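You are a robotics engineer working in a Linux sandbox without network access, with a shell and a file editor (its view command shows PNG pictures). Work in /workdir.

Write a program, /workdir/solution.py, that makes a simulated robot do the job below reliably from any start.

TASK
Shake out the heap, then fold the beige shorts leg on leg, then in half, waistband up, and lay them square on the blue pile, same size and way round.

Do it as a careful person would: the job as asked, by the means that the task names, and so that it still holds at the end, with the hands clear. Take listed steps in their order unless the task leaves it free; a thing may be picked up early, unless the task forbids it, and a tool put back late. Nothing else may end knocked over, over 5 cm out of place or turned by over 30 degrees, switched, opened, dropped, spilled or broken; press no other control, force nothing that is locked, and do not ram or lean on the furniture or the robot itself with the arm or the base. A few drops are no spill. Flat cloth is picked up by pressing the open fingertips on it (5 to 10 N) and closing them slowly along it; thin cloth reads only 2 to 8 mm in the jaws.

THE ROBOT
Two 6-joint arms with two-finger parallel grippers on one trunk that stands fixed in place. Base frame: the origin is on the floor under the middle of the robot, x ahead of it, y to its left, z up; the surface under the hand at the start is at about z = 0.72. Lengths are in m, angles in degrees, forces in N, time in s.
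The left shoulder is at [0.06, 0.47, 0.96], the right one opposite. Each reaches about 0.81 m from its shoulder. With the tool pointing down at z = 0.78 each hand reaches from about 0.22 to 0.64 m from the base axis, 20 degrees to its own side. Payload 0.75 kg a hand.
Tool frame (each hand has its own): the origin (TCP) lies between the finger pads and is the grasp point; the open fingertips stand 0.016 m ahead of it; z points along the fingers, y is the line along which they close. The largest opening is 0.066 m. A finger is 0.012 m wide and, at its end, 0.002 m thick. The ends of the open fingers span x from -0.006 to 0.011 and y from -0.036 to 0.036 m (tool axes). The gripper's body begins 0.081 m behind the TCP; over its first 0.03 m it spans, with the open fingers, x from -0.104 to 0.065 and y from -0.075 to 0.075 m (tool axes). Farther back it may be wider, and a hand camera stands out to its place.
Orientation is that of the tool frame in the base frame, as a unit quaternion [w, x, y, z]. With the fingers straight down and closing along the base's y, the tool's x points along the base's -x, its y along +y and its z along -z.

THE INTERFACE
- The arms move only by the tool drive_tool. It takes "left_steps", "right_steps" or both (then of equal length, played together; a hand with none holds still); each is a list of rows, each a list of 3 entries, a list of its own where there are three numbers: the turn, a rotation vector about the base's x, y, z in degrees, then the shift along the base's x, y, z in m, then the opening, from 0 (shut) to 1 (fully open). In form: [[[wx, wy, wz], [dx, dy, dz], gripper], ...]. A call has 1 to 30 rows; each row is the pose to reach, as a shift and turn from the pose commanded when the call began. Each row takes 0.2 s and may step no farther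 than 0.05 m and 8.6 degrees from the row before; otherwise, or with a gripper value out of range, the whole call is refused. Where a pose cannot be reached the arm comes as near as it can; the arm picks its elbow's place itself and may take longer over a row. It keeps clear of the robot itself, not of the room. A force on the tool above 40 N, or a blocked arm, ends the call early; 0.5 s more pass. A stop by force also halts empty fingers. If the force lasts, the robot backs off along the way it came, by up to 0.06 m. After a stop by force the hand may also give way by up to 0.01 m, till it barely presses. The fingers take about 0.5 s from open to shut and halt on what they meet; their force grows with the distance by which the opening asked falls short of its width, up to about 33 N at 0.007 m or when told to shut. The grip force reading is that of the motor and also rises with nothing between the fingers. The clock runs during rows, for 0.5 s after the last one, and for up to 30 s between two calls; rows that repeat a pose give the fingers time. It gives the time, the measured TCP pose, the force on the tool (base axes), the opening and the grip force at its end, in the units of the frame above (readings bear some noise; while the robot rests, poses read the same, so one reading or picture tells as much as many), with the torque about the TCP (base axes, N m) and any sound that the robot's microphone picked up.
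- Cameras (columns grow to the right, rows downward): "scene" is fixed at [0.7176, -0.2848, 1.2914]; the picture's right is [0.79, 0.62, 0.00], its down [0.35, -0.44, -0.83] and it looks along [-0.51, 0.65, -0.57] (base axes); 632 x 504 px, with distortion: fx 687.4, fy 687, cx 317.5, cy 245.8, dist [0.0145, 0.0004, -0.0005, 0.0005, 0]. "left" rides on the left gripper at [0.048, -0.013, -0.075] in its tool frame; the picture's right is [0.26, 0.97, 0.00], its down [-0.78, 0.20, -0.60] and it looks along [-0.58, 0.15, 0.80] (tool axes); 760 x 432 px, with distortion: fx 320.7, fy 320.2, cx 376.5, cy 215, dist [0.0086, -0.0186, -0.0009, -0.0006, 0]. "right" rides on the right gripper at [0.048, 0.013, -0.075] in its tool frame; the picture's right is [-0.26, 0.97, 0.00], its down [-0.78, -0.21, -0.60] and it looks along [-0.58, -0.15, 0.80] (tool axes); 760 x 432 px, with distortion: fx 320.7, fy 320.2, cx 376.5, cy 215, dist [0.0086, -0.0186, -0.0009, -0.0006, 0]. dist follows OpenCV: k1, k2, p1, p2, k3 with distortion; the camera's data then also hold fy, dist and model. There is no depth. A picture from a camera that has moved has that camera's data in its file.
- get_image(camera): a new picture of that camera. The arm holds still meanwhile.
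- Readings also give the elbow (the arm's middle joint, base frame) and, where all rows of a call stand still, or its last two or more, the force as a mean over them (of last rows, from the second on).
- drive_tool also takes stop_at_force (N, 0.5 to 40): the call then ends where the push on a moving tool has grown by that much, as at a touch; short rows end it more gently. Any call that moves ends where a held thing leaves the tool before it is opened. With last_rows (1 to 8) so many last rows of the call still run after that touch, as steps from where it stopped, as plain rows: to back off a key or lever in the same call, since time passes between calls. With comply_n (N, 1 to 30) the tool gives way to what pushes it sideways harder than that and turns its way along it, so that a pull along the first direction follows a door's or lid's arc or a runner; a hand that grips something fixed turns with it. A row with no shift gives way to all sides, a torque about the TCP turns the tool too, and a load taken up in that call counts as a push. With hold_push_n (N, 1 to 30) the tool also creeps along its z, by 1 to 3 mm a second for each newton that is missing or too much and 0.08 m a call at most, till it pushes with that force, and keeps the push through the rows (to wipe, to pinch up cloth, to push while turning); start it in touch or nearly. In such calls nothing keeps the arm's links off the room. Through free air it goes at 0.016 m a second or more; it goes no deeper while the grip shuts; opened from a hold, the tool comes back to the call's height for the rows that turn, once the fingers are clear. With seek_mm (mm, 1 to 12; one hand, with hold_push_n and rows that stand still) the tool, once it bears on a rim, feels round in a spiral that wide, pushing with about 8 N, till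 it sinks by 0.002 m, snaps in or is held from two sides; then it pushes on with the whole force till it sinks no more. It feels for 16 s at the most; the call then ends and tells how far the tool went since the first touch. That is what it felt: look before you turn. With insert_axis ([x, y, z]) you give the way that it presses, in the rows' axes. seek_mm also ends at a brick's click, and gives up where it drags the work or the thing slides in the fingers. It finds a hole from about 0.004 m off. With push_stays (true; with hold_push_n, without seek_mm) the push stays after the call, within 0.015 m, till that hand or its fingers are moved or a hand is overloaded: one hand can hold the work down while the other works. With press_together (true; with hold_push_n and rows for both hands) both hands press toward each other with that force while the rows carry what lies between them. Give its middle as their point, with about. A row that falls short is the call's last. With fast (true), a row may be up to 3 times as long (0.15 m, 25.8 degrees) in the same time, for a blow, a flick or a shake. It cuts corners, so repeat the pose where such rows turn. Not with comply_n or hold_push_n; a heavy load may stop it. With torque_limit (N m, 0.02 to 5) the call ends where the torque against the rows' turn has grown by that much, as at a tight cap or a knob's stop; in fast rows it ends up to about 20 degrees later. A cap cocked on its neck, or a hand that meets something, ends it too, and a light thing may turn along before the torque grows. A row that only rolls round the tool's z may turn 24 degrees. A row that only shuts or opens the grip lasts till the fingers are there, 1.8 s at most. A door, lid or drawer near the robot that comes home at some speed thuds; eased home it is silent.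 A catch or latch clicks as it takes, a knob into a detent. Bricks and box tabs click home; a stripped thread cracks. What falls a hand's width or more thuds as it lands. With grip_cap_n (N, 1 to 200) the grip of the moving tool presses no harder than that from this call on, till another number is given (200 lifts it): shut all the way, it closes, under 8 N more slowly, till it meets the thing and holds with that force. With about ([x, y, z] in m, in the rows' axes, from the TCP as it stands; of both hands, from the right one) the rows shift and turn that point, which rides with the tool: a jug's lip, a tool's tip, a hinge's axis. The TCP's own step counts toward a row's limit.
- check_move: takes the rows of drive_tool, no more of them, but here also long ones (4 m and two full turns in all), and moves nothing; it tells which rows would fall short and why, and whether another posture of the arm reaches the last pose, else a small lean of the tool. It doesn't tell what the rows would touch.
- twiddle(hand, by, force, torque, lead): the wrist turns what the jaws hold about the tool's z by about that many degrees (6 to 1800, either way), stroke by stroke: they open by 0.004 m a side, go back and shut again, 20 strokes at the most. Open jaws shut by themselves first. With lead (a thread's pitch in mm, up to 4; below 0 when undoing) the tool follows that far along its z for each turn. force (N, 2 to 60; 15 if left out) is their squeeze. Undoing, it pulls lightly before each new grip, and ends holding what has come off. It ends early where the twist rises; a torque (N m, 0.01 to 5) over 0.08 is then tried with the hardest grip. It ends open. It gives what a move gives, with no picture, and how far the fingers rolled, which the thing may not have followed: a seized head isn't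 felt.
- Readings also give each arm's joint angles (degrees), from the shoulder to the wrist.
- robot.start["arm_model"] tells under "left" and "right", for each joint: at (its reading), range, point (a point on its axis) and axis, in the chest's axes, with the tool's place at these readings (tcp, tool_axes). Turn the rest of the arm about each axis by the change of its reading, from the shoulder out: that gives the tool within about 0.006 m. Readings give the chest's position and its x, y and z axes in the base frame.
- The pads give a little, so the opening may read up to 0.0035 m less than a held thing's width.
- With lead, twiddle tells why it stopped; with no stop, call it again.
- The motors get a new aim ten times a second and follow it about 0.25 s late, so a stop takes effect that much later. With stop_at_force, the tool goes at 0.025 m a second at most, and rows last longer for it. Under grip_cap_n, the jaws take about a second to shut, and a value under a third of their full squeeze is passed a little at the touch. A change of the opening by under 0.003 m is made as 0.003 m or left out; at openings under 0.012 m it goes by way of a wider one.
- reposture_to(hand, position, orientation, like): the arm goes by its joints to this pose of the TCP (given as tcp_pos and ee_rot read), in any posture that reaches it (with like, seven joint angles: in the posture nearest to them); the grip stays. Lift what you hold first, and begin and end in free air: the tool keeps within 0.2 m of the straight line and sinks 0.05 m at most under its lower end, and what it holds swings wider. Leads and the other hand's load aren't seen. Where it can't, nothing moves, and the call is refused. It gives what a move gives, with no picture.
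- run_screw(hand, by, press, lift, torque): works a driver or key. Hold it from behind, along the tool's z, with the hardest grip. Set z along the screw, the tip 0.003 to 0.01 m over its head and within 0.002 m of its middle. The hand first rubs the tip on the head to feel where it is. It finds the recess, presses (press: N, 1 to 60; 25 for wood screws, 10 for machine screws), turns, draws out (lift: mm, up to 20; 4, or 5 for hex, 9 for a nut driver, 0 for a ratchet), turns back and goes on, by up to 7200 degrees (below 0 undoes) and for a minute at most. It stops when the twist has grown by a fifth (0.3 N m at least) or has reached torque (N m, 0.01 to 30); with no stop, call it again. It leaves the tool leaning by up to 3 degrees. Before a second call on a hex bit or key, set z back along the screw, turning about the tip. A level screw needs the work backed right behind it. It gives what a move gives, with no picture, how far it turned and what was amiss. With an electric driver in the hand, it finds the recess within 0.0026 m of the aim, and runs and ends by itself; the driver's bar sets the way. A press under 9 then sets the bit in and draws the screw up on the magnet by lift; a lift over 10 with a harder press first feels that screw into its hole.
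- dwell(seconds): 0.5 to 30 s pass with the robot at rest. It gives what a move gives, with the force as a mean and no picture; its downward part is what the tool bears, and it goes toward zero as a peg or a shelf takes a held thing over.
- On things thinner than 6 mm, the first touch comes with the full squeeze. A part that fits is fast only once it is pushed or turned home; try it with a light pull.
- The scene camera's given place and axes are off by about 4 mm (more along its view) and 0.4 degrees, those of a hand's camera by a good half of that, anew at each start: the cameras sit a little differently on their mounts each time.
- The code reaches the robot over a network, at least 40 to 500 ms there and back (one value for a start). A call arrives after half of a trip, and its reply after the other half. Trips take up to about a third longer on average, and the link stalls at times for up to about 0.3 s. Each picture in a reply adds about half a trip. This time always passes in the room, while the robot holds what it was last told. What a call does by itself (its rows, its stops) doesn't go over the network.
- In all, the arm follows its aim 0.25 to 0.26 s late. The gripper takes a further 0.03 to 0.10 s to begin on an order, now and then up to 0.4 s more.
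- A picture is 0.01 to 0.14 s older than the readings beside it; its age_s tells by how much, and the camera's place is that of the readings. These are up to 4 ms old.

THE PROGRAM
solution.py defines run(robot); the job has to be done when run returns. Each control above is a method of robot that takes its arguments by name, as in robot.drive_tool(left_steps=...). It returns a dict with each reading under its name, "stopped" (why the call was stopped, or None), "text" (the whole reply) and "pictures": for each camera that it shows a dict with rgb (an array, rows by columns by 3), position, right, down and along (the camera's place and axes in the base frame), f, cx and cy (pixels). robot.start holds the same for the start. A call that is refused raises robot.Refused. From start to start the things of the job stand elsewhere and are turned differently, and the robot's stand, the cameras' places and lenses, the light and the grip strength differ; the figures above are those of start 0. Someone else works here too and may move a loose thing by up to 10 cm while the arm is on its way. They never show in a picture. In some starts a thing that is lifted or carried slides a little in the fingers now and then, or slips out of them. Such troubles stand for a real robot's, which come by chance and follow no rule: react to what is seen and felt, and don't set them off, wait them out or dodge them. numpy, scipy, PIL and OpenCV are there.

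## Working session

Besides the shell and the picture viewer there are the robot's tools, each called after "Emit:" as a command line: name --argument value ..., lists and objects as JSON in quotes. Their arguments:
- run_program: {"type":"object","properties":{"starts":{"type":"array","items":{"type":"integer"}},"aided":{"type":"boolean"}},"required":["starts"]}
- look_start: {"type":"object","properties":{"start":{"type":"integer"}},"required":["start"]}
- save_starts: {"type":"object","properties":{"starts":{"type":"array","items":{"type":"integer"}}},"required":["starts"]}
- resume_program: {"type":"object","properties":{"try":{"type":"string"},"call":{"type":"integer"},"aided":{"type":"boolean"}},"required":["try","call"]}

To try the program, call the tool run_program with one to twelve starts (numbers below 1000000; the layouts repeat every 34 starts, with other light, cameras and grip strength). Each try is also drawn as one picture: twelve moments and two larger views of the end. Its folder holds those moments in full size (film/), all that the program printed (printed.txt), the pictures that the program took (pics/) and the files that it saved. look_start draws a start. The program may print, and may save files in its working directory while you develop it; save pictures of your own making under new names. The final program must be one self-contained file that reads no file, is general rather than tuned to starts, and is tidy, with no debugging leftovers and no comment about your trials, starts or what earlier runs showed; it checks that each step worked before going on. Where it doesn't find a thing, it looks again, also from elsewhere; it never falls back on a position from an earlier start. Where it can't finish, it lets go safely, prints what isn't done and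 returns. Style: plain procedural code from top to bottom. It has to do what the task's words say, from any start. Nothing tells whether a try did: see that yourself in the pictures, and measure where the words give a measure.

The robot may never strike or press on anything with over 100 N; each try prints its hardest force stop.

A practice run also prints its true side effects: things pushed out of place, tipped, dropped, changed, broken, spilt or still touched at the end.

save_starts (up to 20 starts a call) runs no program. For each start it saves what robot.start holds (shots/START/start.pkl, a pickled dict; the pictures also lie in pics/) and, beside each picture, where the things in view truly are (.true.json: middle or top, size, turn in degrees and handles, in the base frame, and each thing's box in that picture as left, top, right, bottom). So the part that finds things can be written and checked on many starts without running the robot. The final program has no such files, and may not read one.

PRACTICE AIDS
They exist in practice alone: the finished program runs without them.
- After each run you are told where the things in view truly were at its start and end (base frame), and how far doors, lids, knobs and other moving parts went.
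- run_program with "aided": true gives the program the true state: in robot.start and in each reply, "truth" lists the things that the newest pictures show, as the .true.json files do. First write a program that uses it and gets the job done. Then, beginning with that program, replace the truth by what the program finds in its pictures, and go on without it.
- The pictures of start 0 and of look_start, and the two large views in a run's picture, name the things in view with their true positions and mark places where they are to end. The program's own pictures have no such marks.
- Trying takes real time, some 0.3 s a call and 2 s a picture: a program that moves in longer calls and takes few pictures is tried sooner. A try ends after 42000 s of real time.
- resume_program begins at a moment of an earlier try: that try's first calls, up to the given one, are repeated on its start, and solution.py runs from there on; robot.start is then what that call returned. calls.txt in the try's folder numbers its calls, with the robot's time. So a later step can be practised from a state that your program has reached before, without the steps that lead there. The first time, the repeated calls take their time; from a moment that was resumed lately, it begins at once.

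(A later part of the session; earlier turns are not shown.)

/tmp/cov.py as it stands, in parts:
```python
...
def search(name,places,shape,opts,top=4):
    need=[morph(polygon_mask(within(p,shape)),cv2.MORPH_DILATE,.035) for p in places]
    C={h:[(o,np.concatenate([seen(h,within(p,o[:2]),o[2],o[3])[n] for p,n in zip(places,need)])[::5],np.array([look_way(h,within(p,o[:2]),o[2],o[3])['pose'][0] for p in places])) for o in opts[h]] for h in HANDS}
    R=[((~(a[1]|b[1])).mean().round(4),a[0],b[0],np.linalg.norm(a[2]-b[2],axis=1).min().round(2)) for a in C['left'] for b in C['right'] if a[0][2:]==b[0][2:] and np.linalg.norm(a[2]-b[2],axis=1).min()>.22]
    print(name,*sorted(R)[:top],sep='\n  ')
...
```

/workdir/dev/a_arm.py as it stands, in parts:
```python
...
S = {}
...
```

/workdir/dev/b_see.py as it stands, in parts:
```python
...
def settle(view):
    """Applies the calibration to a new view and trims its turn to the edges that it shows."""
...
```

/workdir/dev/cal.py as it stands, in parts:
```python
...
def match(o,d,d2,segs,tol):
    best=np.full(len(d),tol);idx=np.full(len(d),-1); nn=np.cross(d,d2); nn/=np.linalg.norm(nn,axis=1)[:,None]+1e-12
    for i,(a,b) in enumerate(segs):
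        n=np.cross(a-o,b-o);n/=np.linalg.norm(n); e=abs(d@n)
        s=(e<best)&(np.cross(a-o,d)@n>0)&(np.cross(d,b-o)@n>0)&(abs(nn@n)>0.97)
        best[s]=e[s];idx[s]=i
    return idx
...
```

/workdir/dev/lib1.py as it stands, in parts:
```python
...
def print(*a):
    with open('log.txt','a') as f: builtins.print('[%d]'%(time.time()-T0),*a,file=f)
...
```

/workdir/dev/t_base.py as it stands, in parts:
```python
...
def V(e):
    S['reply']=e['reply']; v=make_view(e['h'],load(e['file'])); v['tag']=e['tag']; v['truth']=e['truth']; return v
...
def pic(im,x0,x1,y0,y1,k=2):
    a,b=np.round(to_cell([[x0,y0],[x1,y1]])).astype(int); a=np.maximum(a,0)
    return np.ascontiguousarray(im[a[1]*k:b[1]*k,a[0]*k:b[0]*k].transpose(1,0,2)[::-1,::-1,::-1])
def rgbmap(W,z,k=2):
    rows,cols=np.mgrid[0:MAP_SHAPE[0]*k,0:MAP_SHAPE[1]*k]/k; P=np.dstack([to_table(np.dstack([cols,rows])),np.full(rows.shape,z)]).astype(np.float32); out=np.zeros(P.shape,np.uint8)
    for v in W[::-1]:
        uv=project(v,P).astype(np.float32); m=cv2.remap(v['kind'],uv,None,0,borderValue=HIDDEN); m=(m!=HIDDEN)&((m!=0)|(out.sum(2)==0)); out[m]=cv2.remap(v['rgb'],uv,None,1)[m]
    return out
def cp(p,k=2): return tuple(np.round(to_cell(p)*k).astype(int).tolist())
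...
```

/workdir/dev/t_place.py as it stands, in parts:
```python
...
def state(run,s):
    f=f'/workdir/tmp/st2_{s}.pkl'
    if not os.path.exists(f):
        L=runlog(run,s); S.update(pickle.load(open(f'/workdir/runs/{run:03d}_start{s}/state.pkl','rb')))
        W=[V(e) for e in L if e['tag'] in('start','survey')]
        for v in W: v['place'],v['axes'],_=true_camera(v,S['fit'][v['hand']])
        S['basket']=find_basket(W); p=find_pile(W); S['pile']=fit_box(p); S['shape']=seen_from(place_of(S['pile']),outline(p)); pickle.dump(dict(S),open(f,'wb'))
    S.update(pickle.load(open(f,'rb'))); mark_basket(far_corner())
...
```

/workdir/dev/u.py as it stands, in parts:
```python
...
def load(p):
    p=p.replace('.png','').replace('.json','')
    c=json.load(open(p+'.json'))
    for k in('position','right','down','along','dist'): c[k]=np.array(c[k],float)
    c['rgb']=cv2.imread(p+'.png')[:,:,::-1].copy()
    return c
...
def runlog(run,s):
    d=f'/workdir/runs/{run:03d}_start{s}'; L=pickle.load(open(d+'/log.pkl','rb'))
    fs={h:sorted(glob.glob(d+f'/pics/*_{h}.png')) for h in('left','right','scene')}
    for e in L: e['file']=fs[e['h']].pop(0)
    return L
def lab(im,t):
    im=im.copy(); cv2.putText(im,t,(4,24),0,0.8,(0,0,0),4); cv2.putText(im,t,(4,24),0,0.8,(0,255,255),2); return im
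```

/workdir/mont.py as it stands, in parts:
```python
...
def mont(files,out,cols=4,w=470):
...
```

Emit:
run_program --starts '[374,376,377,379,380,383,385,388,391,395,398,403]' --aided true

```text
start 374: the program ran to its end; ended at 341 s after 175 calls; force stops 0; side effects: none; picture: runs/034_start374/film.png
truly, at the start (base frame, m): beige shorts middle [0.449, 0.131, 0.753], its own corners (two of the hem, then the upper outer ends) [[0.403, 0.141, 0.721], [0.412, 0.011, 0.721], [0.517, 0.013, 0.726], [0.542, 0.161, 0.722]], the middle of its top edge [0.469, 0.055, 0.721], 18% lying open; folded blue shorts middle [0.417, 0.54, 0.752], turned -75.0 degrees; folded blue shorts middle [0.42, 0.548, 0.736], turned -77.0 degrees; pile board middle [0.419, 0.547, 0.724], turned -76.0 degrees
truly, at the end (base frame, m): beige shorts middle [0.473, 0.031, 0.728], its own corners (two of the hem, then the upper outer ends) [[0.685, -0.165, 0.733], [0.689, 0.276, 0.727], [0.261, 0.125, 0.762], [0.284, -0.168, 0.722]], the middle of its top edge [0.24, 0.021, 0.722], 75% lying open; folded blue shorts middle [0.417, 0.54, 0.752], turned -75.0 degrees; folded blue shorts middle [0.42, 0.548, 0.736], turned -77.0 degrees; pile board middle [0.419, 0.547, 0.724], turned -76.0 degrees; work basket middle [0.552, -0.257, 0.765], turned -11.0 degrees

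start 376: the program ran to its end; ended at 283 s after 135 calls; force stops 0; side effects: none; picture: runs/034_start376/film.png
truly, at the start (base frame, m): beige shorts middle [0.461, -0.061, 0.753], its own corners (two of the hem, then the upper outer ends) [[0.507, -0.071, 0.721], [0.498, 0.059, 0.721], [0.393, 0.057, 0.726], [0.368, -0.091, 0.722]], the middle of its top edge [0.441, 0.015, 0.721], 18% lying open; folded blue shorts middle [0.447, 0.386, 0.752], turned -108.0 degrees; pile board middle [0.453, 0.39, 0.724], turned -109.0 degrees; folded blue shorts middle [0.455, 0.39, 0.736], turned -111.0 degrees
truly, at the end (base frame, m): beige shorts middle [0.556, 0.029, 0.746], its own corners (two of the hem, then the upper outer ends) [[0.53, 0.094, 0.721], [0.61, 0.019, 0.722], [0.429, -0.045, 0.729], [0.583, -0.1, 0.722]], the middle of its top edge [0.407, -0.032, 0.724], 25% lying open; folded blue shorts middle [0.447, 0.386, 0.752], turned -108.0 degrees; folded blue shorts middle [0.455, 0.39, 0.736], turned -111.0 degrees; pile board middle [0.453, 0.39, 0.724], turned -109.0 degrees

start 377: the program ran to its end; ended at 344 s after 209 calls; force stops 0; side effects: none; picture: runs/034_start377/film.png
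truly, at the start (base frame, m): beige shorts middle [0.449, -0.019, 0.753], its own corners (two of the hem, then the upper outer ends) [[0.403, -0.009, 0.721], [0.412, -0.139, 0.721], [0.517, -0.137, 0.726], [0.542, 0.011, 0.722]], the middle of its top edge [0.469, -0.095, 0.721], 18% lying open; work basket middle [0.638, -0.421, 0.765], turned -3.0 degrees
truly, at the end (base frame, m): beige shorts middle [0.544, -0.017, 0.745], its own corners (two of the hem, then the upper outer ends) [[0.507, -0.074, 0.734], [0.437, -0.007, 0.721], [0.637, -0.134, 0.721], [0.552, 0.073, 0.723]], the middle of its top edge [0.67, -0.016, 0.722], 25% lying open; folded blue shorts middle [0.458, 0.425, 0.752], turned -75.0 degrees; folded blue shorts middle [0.461, 0.433, 0.736], turned -77.0 degrees; pile board middle [0.46, 0.431, 0.724], turned -76.0 degrees

start 379: the program ran to its end; ended at 374 s after 171 calls; force stops 0; side effects: none; picture: runs/034_start379/film.png
truly, at the start (base frame, m): beige shorts middle [0.449, -0.019, 0.753], its own corners (two of the hem, then the upper outer ends) [[0.403, -0.009, 0.721], [0.412, -0.139, 0.721], [0.517, -0.137, 0.726], [0.542, 0.011, 0.722]], the middle of its top edge [0.469, -0.095, 0.721], 18% lying open; folded blue shorts middle [0.441, 0.371, 0.752], turned -110.0 degrees; pile board middle [0.447, 0.375, 0.724], turned -111.0 degrees; folded blue shorts middle [0.449, 0.375, 0.736], turned -112.0 degrees; work basket middle [0.616, -0.398, 0.765], turned -3.0 degrees
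truly, at the end (base frame, m): beige shorts middle [0.512, -0.007, 0.743], its own corners (two of the hem, then the upper outer ends) [[0.61, -0.123, 0.722], [0.299, 0.084, 0.726], [0.662, -0.044, 0.771], [0.341, -0.022, 0.732]], the middle of its top edge [0.522, -0.024, 0.762], 29% lying open; folded blue shorts middle [0.441, 0.371, 0.752], turned -110.0 degrees; folded blue shorts middle [0.449, 0.375, 0.736], turned -112.0 degrees; pile board middle [0.447, 0.375, 0.724], turned -111.0 degrees; work basket middle [0.623, -0.409, 0.765], turned -5.0 degrees

start 380: the program ran to its end; ended at 390 s after 193 calls; force stops 0; side effects: none; picture: runs/034_start380/film.png
truly, at the start (base frame, m): beige shorts middle [0.411, 0.189, 0.753], its own corners (two of the hem, then the upper outer ends) [[0.457, 0.179, 0.721], [0.448, 0.309, 0.721], [0.343, 0.307, 0.726], [0.318, 0.159, 0.722]], the middle of its top edge [0.391, 0.265, 0.721], 18% lying open; work basket middle [0.573, -0.131, 0.765], turned -9.0 degrees; folded blue shorts middle [0.401, 0.631, 0.752], turned -74.0 degrees; pile board middle [0.403, 0.637, 0.724], turned -75.0 degrees
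truly, at the end (base frame, m): beige shorts middle [0.397, 0.057, 0.735], its own corners (two of the hem, then the upper outer ends) [[0.413, 0.115, 0.721], [0.717, -0.03, 0.726], [0.323, -0.154, 0.722], [0.252, 0.153, 0.728]], the middle of its top edge [0.311, -0.022, 0.749], 48% lying open; folded blue shorts middle [0.401, 0.631, 0.752], turned -74.0 degrees; folded blue shorts middle [0.404, 0.638, 0.736], turned -76.0 degrees; pile board middle [0.403, 0.637, 0.724], turned -75.0 degrees
Not done: the basket was not seen back in its place.

start 383: the program ran to its end; ended at 345 s after 178 calls; force stops 0; side effects: none; picture: runs/034_start383/film.png
truly, at the start (base frame, m): beige shorts middle [0.449, -0.019, 0.753], its own corners (two of the hem, then the upper outer ends) [[0.403, -0.009, 0.721], [0.412, -0.139, 0.721], [0.517, -0.137, 0.726], [0.542, 0.011, 0.722]], the middle of its top edge [0.469, -0.095, 0.721], 18% lying open; work basket middle [0.59, -0.376, 0.765], turned 15.0 degrees; folded blue shorts middle [0.46, 0.416, 0.752], turned -79.0 degrees; folded blue shorts middle [0.464, 0.423, 0.736], turned -82.0 degrees; pile board middle [0.463, 0.422, 0.724], turned -80.0 degrees
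truly, at the end (base frame, m): beige shorts middle [0.472, 0.0, 0.729], its own corners (two of the hem, then the upper outer ends) [[0.606, 0.198, 0.733], [0.79, -0.108, 0.725], [0.333, -0.174, 0.727], [0.197, 0.024, 0.738]], the middle of its top edge [0.286, -0.124, 0.722], 68% lying open; folded blue shorts middle [0.46, 0.416, 0.752], turned -79.0 degrees; folded blue shorts middle [0.464, 0.423, 0.736], turned -82.0 degrees; pile board middle [0.463, 0.422, 0.724], turned -80.0 degrees; work basket middle [0.592, -0.38, 0.765], turned 13.0 degrees

start 385: the program ran to its end; ended at 221 s after 135 calls; force stops 0; side effects: none; picture: runs/034_start385/film.png
truly, at the start (base frame, m): beige shorts middle [0.449, 0.131, 0.753], its own corners (two of the hem, then the upper outer ends) [[0.403, 0.141, 0.721], [0.412, 0.011, 0.721], [0.517, 0.013, 0.726], [0.542, 0.161, 0.722]], the middle of its top edge [0.469, 0.055, 0.721], 18% lying open; folded blue shorts middle [0.388, 0.517, 0.752], turned -90.0 degrees; folded blue shorts middle [0.394, 0.523, 0.736], turned -93.0 degrees; pile board middle [0.392, 0.523, 0.724], turned -91.0 degrees
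truly, at the end (base frame, m): beige shorts middle [0.421, -0.067, 0.729], its own corners (two of the hem, then the upper outer ends) [[0.418, -0.245, 0.737], [0.716, -0.136, 0.721], [0.302, -0.202, 0.747], [0.186, 0.112, 0.724]], the middle of its top edge [0.262, -0.036, 0.73], 49% lying open; folded blue shorts middle [0.388, 0.517, 0.752], turned -90.0 degrees; pile board middle [0.392, 0.523, 0.724], turned -91.0 degrees

start 388: the program ran to its end; ended at 376 s after 190 calls; force stops 0; side effects: none; picture: runs/034_start388/film.png
truly, at the start (base frame, m): beige shorts middle [0.461, 0.089, 0.753], its own corners (two of the hem, then the upper outer ends) [[0.507, 0.079, 0.721], [0.498, 0.209, 0.721], [0.393, 0.207, 0.726], [0.368, 0.059, 0.722]], the middle of its top edge [0.441, 0.165, 0.721], 18% lying open; folded blue shorts middle [0.412, 0.513, 0.752], turned -83.0 degrees; pile board middle [0.415, 0.518, 0.724], turned -84.0 degrees; folded blue shorts middle [0.416, 0.519, 0.736], turned -86.0 degrees
truly, at the end (base frame, m): beige shorts middle [0.437, 0.058, 0.731], its own corners (two of the hem, then the upper outer ends) [[0.724, 0.054, 0.731], [0.499, -0.231, 0.733], [0.473, 0.22, 0.721], [0.36, 0.293, 0.727]], the middle of its top edge [0.279, 0.22, 0.721], 57% lying open; folded blue shorts middle [0.412, 0.513, 0.752], turned -83.0 degrees; folded blue shorts middle [0.416, 0.52, 0.736], turned -86.0 degrees; pile board middle [0.415, 0.518, 0.724], turned -84.0 degrees

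start 391: the program ran to its end; ended at 412 s after 217 calls; force stops 0; side effects: none; picture: runs/034_start391/film.png
truly, at the start (base frame, m): beige shorts middle [0.461, -0.061, 0.753], its own corners (two of the hem, then the upper outer ends) [[0.507, -0.071, 0.721], [0.498, 0.059, 0.721], [0.393, 0.057, 0.726], [0.368, -0.091, 0.722]], the middle of its top edge [0.441, 0.015, 0.721], 18% lying open; folded blue shorts middle [0.387, 0.389, 0.752], turned -101.0 degrees; work basket middle [0.663, -0.387, 0.765], turned 24.0 degrees; pile board middle [0.392, 0.394, 0.724], turned -102.0 degrees; folded blue shorts middle [0.393, 0.394, 0.736], turned -103.0 degrees
truly, at the end (base frame, m): beige shorts middle [0.534, 0.038, 0.746], its own corners (two of the hem, then the upper outer ends) [[0.406, -0.021, 0.721], [0.496, 0.105, 0.721], [0.423, 0.042, 0.721], [0.532, -0.03, 0.75]], the middle of its top edge [0.434, 0.003, 0.722], 21% lying open; folded blue shorts middle [0.386, 0.389, 0.752], turned -101.0 degrees; folded blue shorts middle [0.393, 0.394, 0.736], turned -103.0 degrees; pile board middle [0.392, 0.394, 0.724], turned -102.0 degrees; work basket middle [0.821, -0.445, 0.765], turned 1.0 degrees
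dev stop

start 395: the program ran to its end; ended at 382 s after 219 calls; force stops 0; side effects: none; picture: runs/034_start395/film.png
truly, at the start (base frame, m): beige shorts middle [0.399, 0.181, 0.753], its own corners (two of the hem, then the upper outer ends) [[0.353, 0.191, 0.721], [0.362, 0.062, 0.721], [0.467, 0.063, 0.726], [0.492, 0.211, 0.722]], the middle of its top edge [0.419, 0.105, 0.721], 18% lying open; work basket middle [0.529, -0.188, 0.765], turned 8.0 degrees; folded blue shorts middle [0.408, 0.644, 0.752], turned -92.0 degrees; folded blue shorts middle [0.414, 0.649, 0.736], turned -95.0 degrees; pile board middle [0.412, 0.649, 0.724], turned -94.0 degrees
truly, at the end (base frame, m): beige shorts middle [0.342, 0.034, 0.736], its own corners (two of the hem, then the upper outer ends) [[0.415, -0.071, 0.739], [0.476, -0.087, 0.725], [0.455, 0.156, 0.726], [0.221, 0.275, 0.738]], the middle of its top edge [0.372, 0.207, 0.744], 32% lying open; folded blue shorts middle [0.408, 0.644, 0.752], turned -92.0 degrees; folded blue shorts middle [0.414, 0.649, 0.736], turned -95.0 degrees; pile board middle [0.412, 0.649, 0.724], turned -94.0 degrees; work basket middle [0.53, -0.195, 0.765], turned 5.0 degrees

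start 398: the program ran to its end; ended at 297 s after 174 calls; force stops 0; side effects: none; picture: runs/034_start398/film.png
truly, at the start (base frame, m): beige shorts middle [0.499, 0.081, 0.753], its own corners (two of the hem, then the upper outer ends) [[0.453, 0.091, 0.721], [0.462, -0.038, 0.721], [0.567, -0.037, 0.726], [0.592, 0.111, 0.722]], the middle of its top edge [0.519, 0.005, 0.721], 18% lying open
truly, at the end (base frame, m): beige shorts middle [0.516, -0.022, 0.729], its own corners (two of the hem, then the upper outer ends) [[0.257, 0.234, 0.736], [0.624, -0.022, 0.722], [0.547, -0.066, 0.728], [0.316, -0.195, 0.744]], the middle of its top edge [0.49, -0.23, 0.726], 65% lying open; folded blue shorts middle [0.476, 0.477, 0.752], turned -88.0 degrees; folded blue shorts middle [0.482, 0.483, 0.736], turned -90.0 degrees; pile board middle [0.48, 0.482, 0.724], turned -89.0 degrees

start 403: the program ran to its end; ended at 358 s after 208 calls; force stops 0; side effects: none; picture: runs/034_start403/film.png
truly, at the start (base frame, m): beige shorts middle [0.449, 0.181, 0.753], its own corners (two of the hem, then the upper outer ends) [[0.403, 0.191, 0.721], [0.412, 0.061, 0.721], [0.517, 0.063, 0.726], [0.542, 0.211, 0.722]], the middle of its top edge [0.469, 0.105, 0.721], 18% lying open; folded blue shorts middle [0.457, 0.618, 0.752], turned -70.0 degrees; folded blue shorts middle [0.46, 0.626, 0.736], turned -73.0 degrees; pile board middle [0.459, 0.625, 0.724], turned -71.0 degrees; work basket middle [0.556, -0.197, 0.765], turned 5.0 degrees
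truly, at the end (base frame, m): beige shorts middle [0.385, 0.05, 0.737], its own corners (two of the hem, then the upper outer ends) [[0.448, 0.126, 0.75], [0.477, -0.04, 0.721], [0.413, -0.131, 0.722], [0.534, 0.162, 0.721]], the middle of its top edge [0.513, 0.013, 0.723], 35% lying open; folded blue shorts middle [0.457, 0.618, 0.752], turned -70.0 degrees; folded blue shorts middle [0.46, 0.626, 0.736], turned -73.0 degrees; pile board middle [0.459, 0.625, 0.724], turned -71.0 degrees
```

```bash
cd /workdir/dev; cat > t_34.py <<'EOF'
import re,glob,sys
for d in sorted(glob.glob('/workdir/runs/%s_start*'%sys.argv[1])):
    o=d[-3:]; star=''
    for l in open(d+'/log.txt'):
        w=l.split()
        if len(w)<2: continue
        if w[1]=='PASS': o+='\n   P'+w[2]+':'
        if w[1]=='corner': star='*' if w[2]=='*' else '!'
        if w[1]=='stage': o+=((' M' if w[2]=='True' else ' N') if w[3]=='0' else '')+(star if w[4]=='True' else '-')
        if w[1]=='lift': o+=' (%s%.1f)'%(w[2][0],float(w[-3]))
        if w[1]=='flat': o+=' flat %s/%s'%(w[-2],w[-1])
        if w[1] in('FAILED','STOPPED','no','NO'): o+=' '+w[1]
        if w[1]=='basket' and 'P' in o: o+=' B'+' '.join(w[2:])
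    print(o)
EOF
python3 t_34.py 034 | cut -c1-230
```

```text
374
   P0: (l4.9) (l4.4) (l4.2) N***--- M--! (r3.6) flat 0.343/0.596
   P1: (r1.6) (l5.7) (l4.9) N-* (r3.1) flat 0.357/0.957 B[0.806, -0.298, 2.769] [[0.817, -0.298, 0.765], 2.0] B[0.542, -0.257, -11.62] [[0.552, -0.257, 0.765], -11.0]
376
   P0: (l3.1) N*--* (r3.4) flat 0.377/0.886
   P1: (l2.0) N* (r2.2) flat 0.37/0.964
   P2: (l3.6) M! STOPPED (r4.1) STOPPED STOPPED B[0.819, -0.436, 1.286] [[0.824, -0.444, 0.765], 1.0] B[0.628, -0.396, -25.629] [[0.633, -0.399, 0.765], -26.0]
377
   P0: (l6.7) (l3.0) N!*---- M--! (r3.7) flat 0.34/0.897
   P1: (l6.7) (l7.6) STOPPED STOPPED (l4.4) N! (r4.1) flat 0.325/0.845
   P2: (l5.3) (l4.6) STOPPED STOPPED STOPPED STOPPED (r2.8) FAILED B[0.822, -0.438, 1.056] [[0.822, -0.441, 0.765], 1.0] B[0.639, -0.424, -7.27] [[0.638, -0.425, 0.765], -5.0]
379
   P0: (l3.1) N-**--- M-! (r2.7) STOPPED
   P1: (l3.1) N* (r2.0) flat 0.354/0.919
   P2: (l6.0) (l5.0) (l4.3) M! (r5.0) STOPPED B[0.814, -0.447, 0.607] [[0.821, -0.447, 0.765], 1.0] B[0.619, -0.408, -4.27] [[0.623, -0.409, 0.765], -5.0]
380
   P0: (l2.9) N***--- M--! STOPPED (r6.1) flat 0.384/0.645
   P1: (l3.2) N-* (r4.3) flat 0.384/0.92
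   P2: (l6.8) (l6.5) (l6.5) M* (r4.0) flat 0.354/0.696 B[0.774, -0.197, 2.708] [[0.776, -0.192, 0.765], 2.0] B[0.568, -0.176, -13.462] [[0.573, -0.165, 0.765], -12.0] B[0.568, -0.184, -10.462] [[0.572, -0.173, 0.765], -11.0] B[0.5
383
   P0: (l3.0) N*-** (r2.6) flat 0.382/0.955
   P1: (l3.9) N-* (r6.8) flat 0.326/0.511
   P2: (l5.0) STOPPED (l5.8) (r6.0) (l5.8) M! (r2.7) flat 0.316/0.808 B[0.822, -0.446, 2.798] [[0.826, -0.447, 0.765], 1.0] B[0.59, -0.381, 12.931] [[0.592, -0.38, 0.765], 13.0]
385
   P0: (l3.1) N----* (r5.6) flat 0.363/0.97
   P1: (l3.1) N---* (r6.4) flat 0.398/0.583
   P2: FAILED B[0.823, -0.293, 0.731] [[0.818, -0.29, 0.765], 2.0] B[0.669, -0.256, 1.618] [[0.663, -0.253, 0.765], 1.0]
388
   P0: (l2.6) N**-! (r3.0) flat 0.369/0.955
   P1: (l3.2) N-! (r2.8) flat 0.393/0.389
   P2: (r2.6) STOPPED (l6.8) (l6.0) M------ N-! (r3.8) flat 0.475/0.686 B[0.813, -0.283, 3.255] [[0.815, -0.293, 0.765], 2.0] B[0.662, -0.245, 8.008] [[0.657, -0.251, 0.765], 7.0]
391
   P0: (l2.8) N**** (r3.2) flat 0.377/0.921
   P1: (l4.0) N------ M--! (r3.6) flat 0.381/0.544
   P2: (r1.2) (r0.8) (r1.4) (l3.2) M------ N------ FAILED
395
   P0: (l4.7) (l3.6) N***--- M--! no! no! no! (r2.1) flat 0.394/0.687
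   P1: (l8.3) (l3.6) N--* (r2.3) flat 0.372/0.951
   P2: (l2.9) M! no* no* no* no* no- N--! (r3.1) flat 0.414/0.501 B[0.78, -0.229, 5.43] [[0.778, -0.238, 0.765], 3.0] B[0.531, -0.188, 4.595] [[0.53, -0.195, 0.765], 5.0]
398
   P0: (l3.1) N**** (r2.0) flat 0.38/0.959
   P1: (l3.7) N-* (r5.8) flat 0.386/0.541
   P2: (r1.7) (l2.4) M------ N* (r3.4) flat 0.44/0.748 B[0.866, -0.333, 1.33] [[0.863, -0.341, 0.765], 0.0] B[0.7, -0.27, -26.199] [[0.699, -0.277, 0.765], -27.0]
403
   P0: (l5.0) (l4.3) (l4.0) N***--- M--! no* (r4.3) flat 0.364/0.941
   P1: (l3.6) N! (r6.3) flat 0.363/0.795
   P2: STOPPED (l4.3) (l4.0) M! no! (r2.6) flat 0.351/0.504 B[0.813, -0.244, 3.173] [[0.82, -0.248, 0.765], 2.0] B[0.566, -0.212, -1.657] [[0.57, -0.212, 0.765], -2.0]
```

```bash
cd /workdir/dev; cat > t_f6.py <<'EOF'
from t_base import *
import re
ims=[]
run=int(sys.argv[1]); n=int(sys.argv[3])
for spec in sys.argv[2].split(','):
    s,p,m=spec.split(':'); s=int(s); d='/workdir/runs/%03d_start%d'%(run,s); L=runlog(run,s); S.update(pickle.load(open(d+'/state.pkl','rb'))); txt=open(d+'/log.txt').read()
    t0=float(re.search(r'\|([\d.]+)\] PASS %s'%p,txt)[1]); C=[(float(x[1]),eval(x[2])) for x in re.finditer(r'\|([\d.]+)\]    corner . (\[.*?\]) .*span 0\.[1-9]',txt)]
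    F=[e for e in L if re.match('fan%s\d'%m,e['tag']) and e['h']=='right' and e['t']>t0 and e['reply']['right_tcp_pos'][2]>.9]; F=[e for e in F if e['t']<F[0]['t']+22][:n]
    for e in F:
        im=rgbmap([settle(V(e))],.728); t=e['truth']['beige shorts']
        for q,col in zip(t['own_corners']+[t['neck']],[(0,0,255),(0,255,255),(255,0,0),(255,255,0),(255,0,255)]): cv2.circle(im,cp(q),4,col,1)
        for tt,q in C:
            if abs(tt-e['t'])<.5: cv2.drawMarker(im,cp(q),(255,255,255),0,9)
        ims.append(lab(pic(im,.2,.68,-.15,.33),'%d P%s %s'%(s,p,e['tag'])))
    ims+=[ims[-1]*0]*(n-len(F))
mont(ims,'/workdir/tmp/a.png',6,320)
EOF
python3 t_f6.py 34 374:0:m,377:0:m,380:0:m,395:0:m,403:0:m,391:1:m,377:0:,391:1:,388:1:,403:1: 3
```

```text
/workdir/dev/t_f6.py:8: SyntaxWarning: invalid escape sequence '\d'
  F=[e for e in L if re.match('fan%s\d'%m,e['tag']) and e['h']=='right' and e['t']>t0 and e['reply']['right_tcp_pos'][2]>.9]; F=[e for e in F if e['t']<F[0]['t']+22][:n]
```

View /workdir/tmp/a.png

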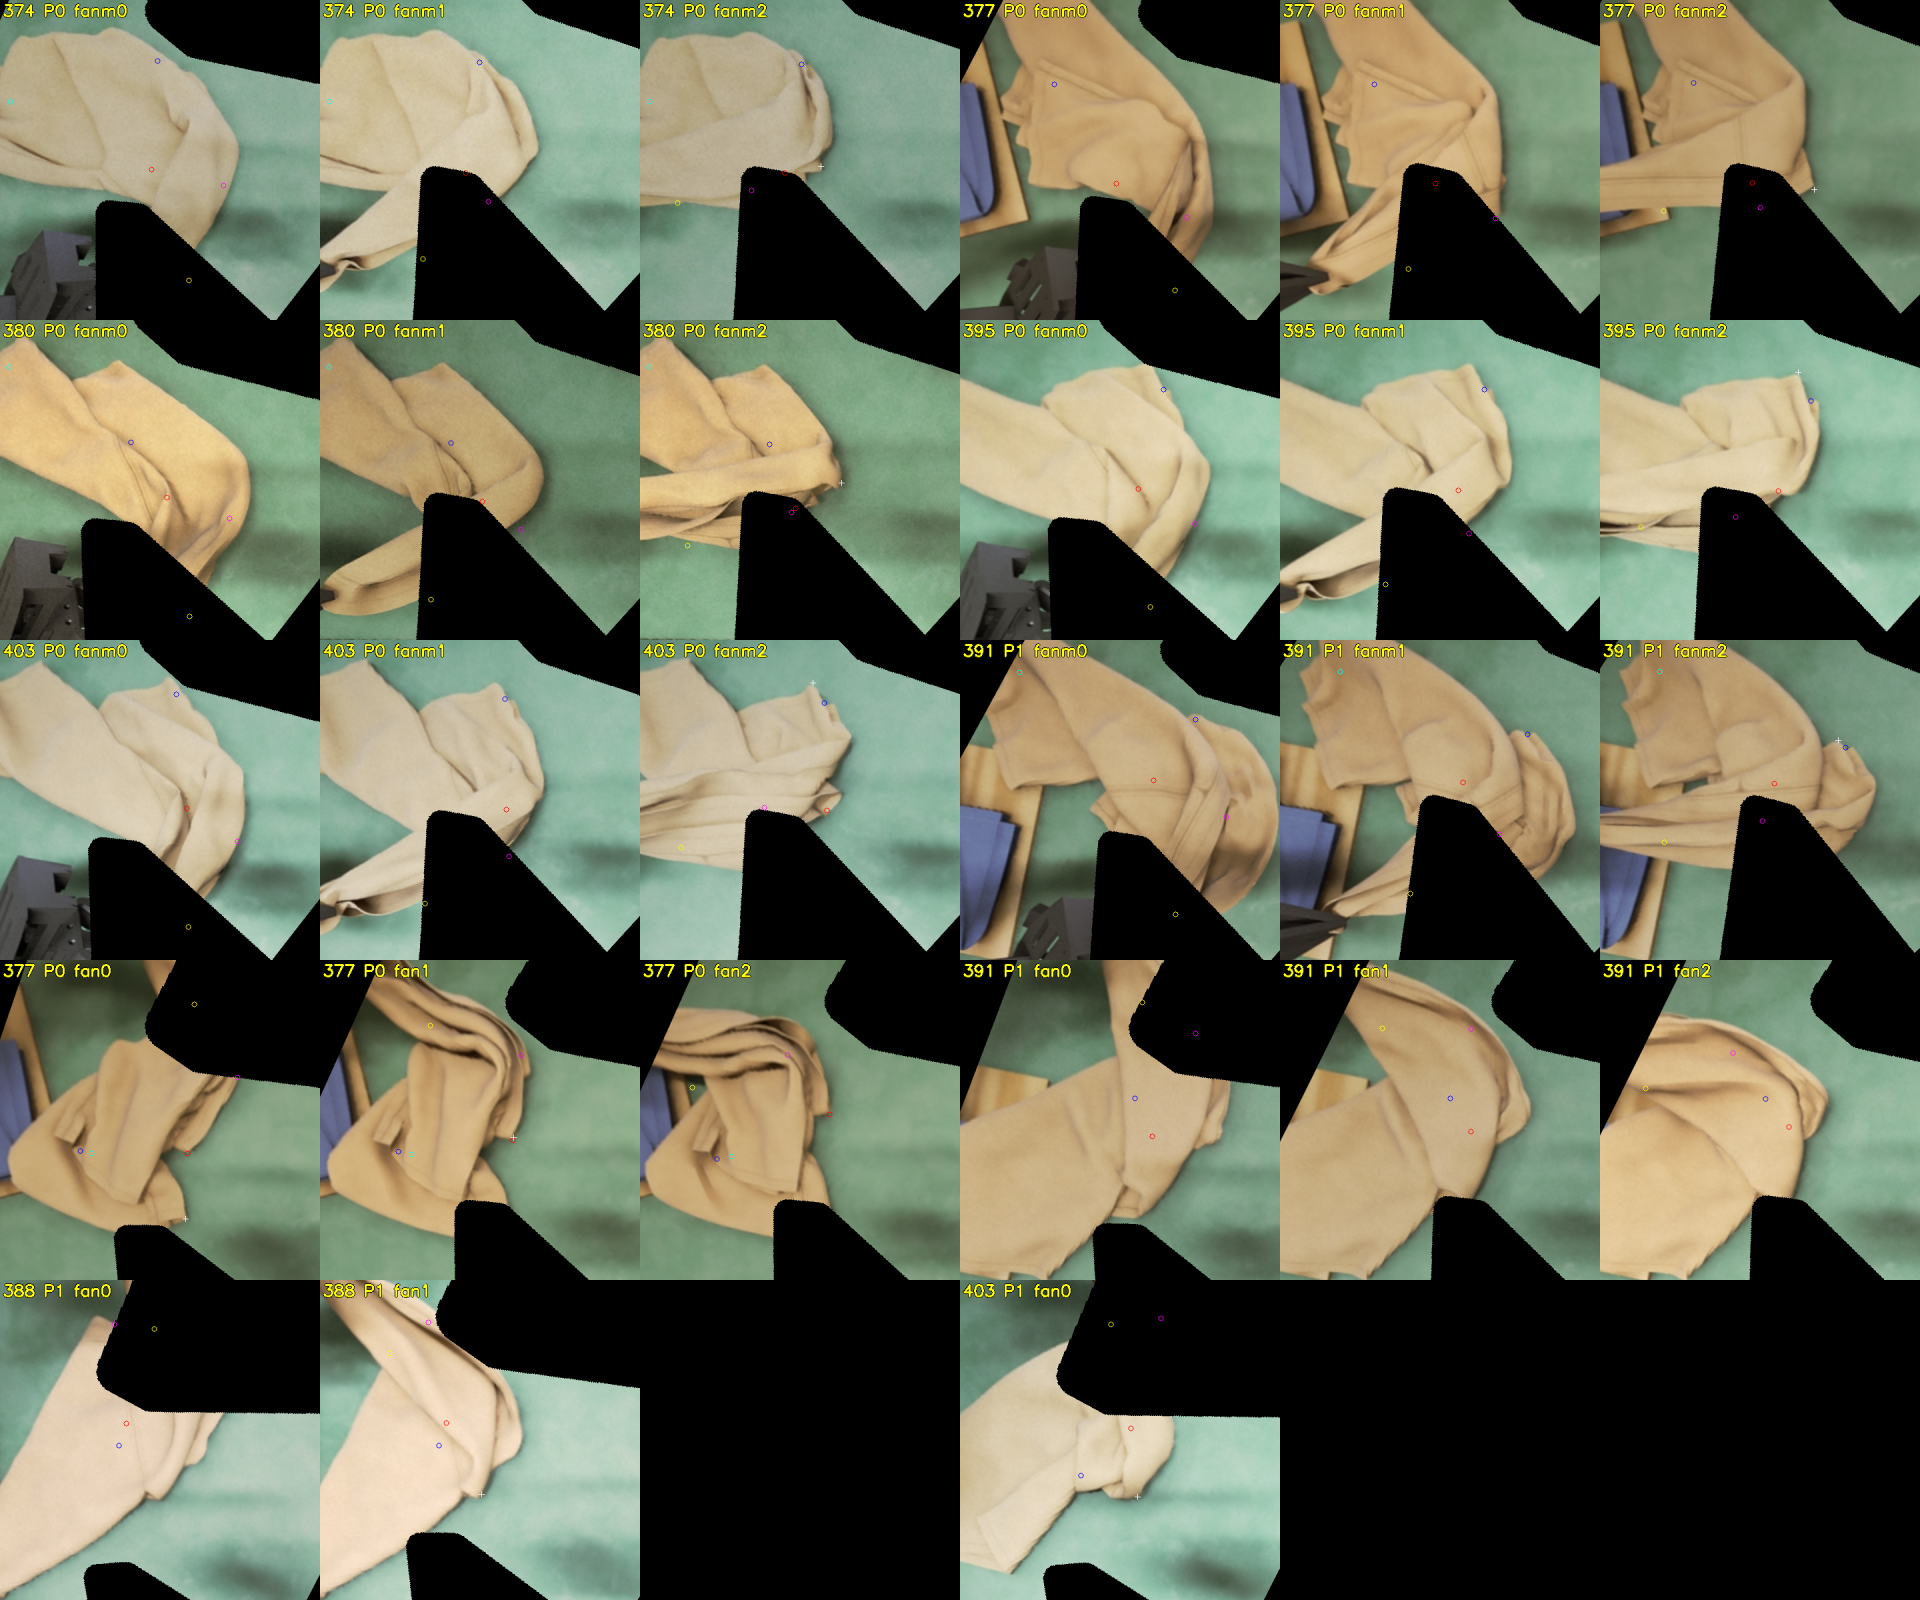

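```bash
cd /workdir/dev; ls; wc -l a_arm.py b_see.py c_find.py d_job.py devlib.py; cat build.sh
```

```text
a_arm.py
a_arm_018.py
a_arm_019.py
a_arm_020.py
a_arm_021.py
a_arm_022.py
a_arm_023.py
a_arm_025.py
a_arm_026.py
a_arm_027.py
a_arm_028.py
a_arm_029.py
a_arm_030.py
a_arm_031.py
a_arm_old.py
b_see.py
b_see_025.py
b_see_026.py
b_see_027.py
b_see_028.py
b_see_029.py
b_see_030.py
b_see_031.py
brief.py
build.sh
c_find.py
c_find_019.py
c_find_020.py
c_find_021.py
c_find_022.py
c_find_023.py
c_find_025.py
c_find_026.py
c_find_027.py
c_find_028.py
c_find_029.py
c_find_030.py
c_find_031.py
cal.py
chain.py
d_job.py
d_job_012.py
d_job_014.py
d_job_017.py
d_job_018.py
d_job_019.py
d_job_020.py
d_job_021.py
d_job_022.py
d_job_023.py
d_job_024.py
d_job_025.py
d_job_026.py
d_job_027.py
d_job_028.py
d_job_029.py
d_job_030.py
d_job_031.py
devlib.py
e1.py
e10.py
e11.py
e12.py
e13.py
e14.py
e15.py
e16.py
e17.py
e18.py
e19.py
e2.py
e20.py
e21.py
e22.py
e23.py
e24.py
e25.py
e26.py
e27.py
e28.py
e3.py
e33.py
e34.py
e4.py
e5.py
e6.py
e7.py
e8.py
e9.py
ed27.py
ed28.py
ed29.py
ed30.py
ed31.py
ed33.py
edit.py
fitk.py
ids.py
lay.py
lg.sh
lib0.py
lib1.py
lib2.py
mock.py
mock_v.py
show.py
t_34.py
t_arm.py
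t_b.py
t_b2.py
t_b3.py
t_base.py
t_bask.py
t_bl.py
t_blue.py
t_cal.py
t_col.py
t_col2.py
t_col3.py
t_col4.py
t_corner.py
t_cw.py
t_dbl.py
t_dbl2.py
t_dbl3.py
t_f6.py
t_fan.py
t_fan2.py
t_fan4.py
t_fan5.py
t_fb.py
t_fc.py
t_fc2.py
t_ff.py
t_fit.py
t_fl.py
t_fp.py
t_gap.py
t_gap2.py
t_h31.py
t_half.py
t_heap.py
t_heapc.py
t_hem.py
t_hov.py
t_hov2.py
t_ins.py
t_lb.py
t_lb2.py
t_lb3.py
t_legs.py
t_len.py
t_mf.py
t_mis.py
t_moved.py
t_n.py
t_one.py
t_pair.py
t_pd.py
t_place.py
t_pr.py
t_prior.py
t_probe.py
t_rb.py
t_rel.py
t_rs.py
t_sc.py
t_seam.py
t_seam2.py
t_seam3.py
t_sec.py
t_shape.py
t_size.py
t_skid.py
t_slip.py
t_sym.py
t_tfit.py
t_thick.py
t_thin.py
t_top.py
t_tow.py
t_trail.py
t_tw.py
t_tw2.py
t_w.py
t_watch.py
t_wb.py
t_wb2.py
t_wdata.py
t_wfit.py
t_wr.py
t_x.py
t_y.py
t_y2.py
t_yaw.py
t_z.py
u.py
widths.py
  260 a_arm.py
  276 b_see.py
  189 c_find.py
  814 d_job.py
   41 devlib.py
 1580 total
#!/bin/bash
cd /workdir; cat dev/a_arm.py dev/b_see.py dev/c_find.py dev/d_job.py dev/devlib.py dev/$1.py > solution.py; python3 -m py_compile solution.py
```

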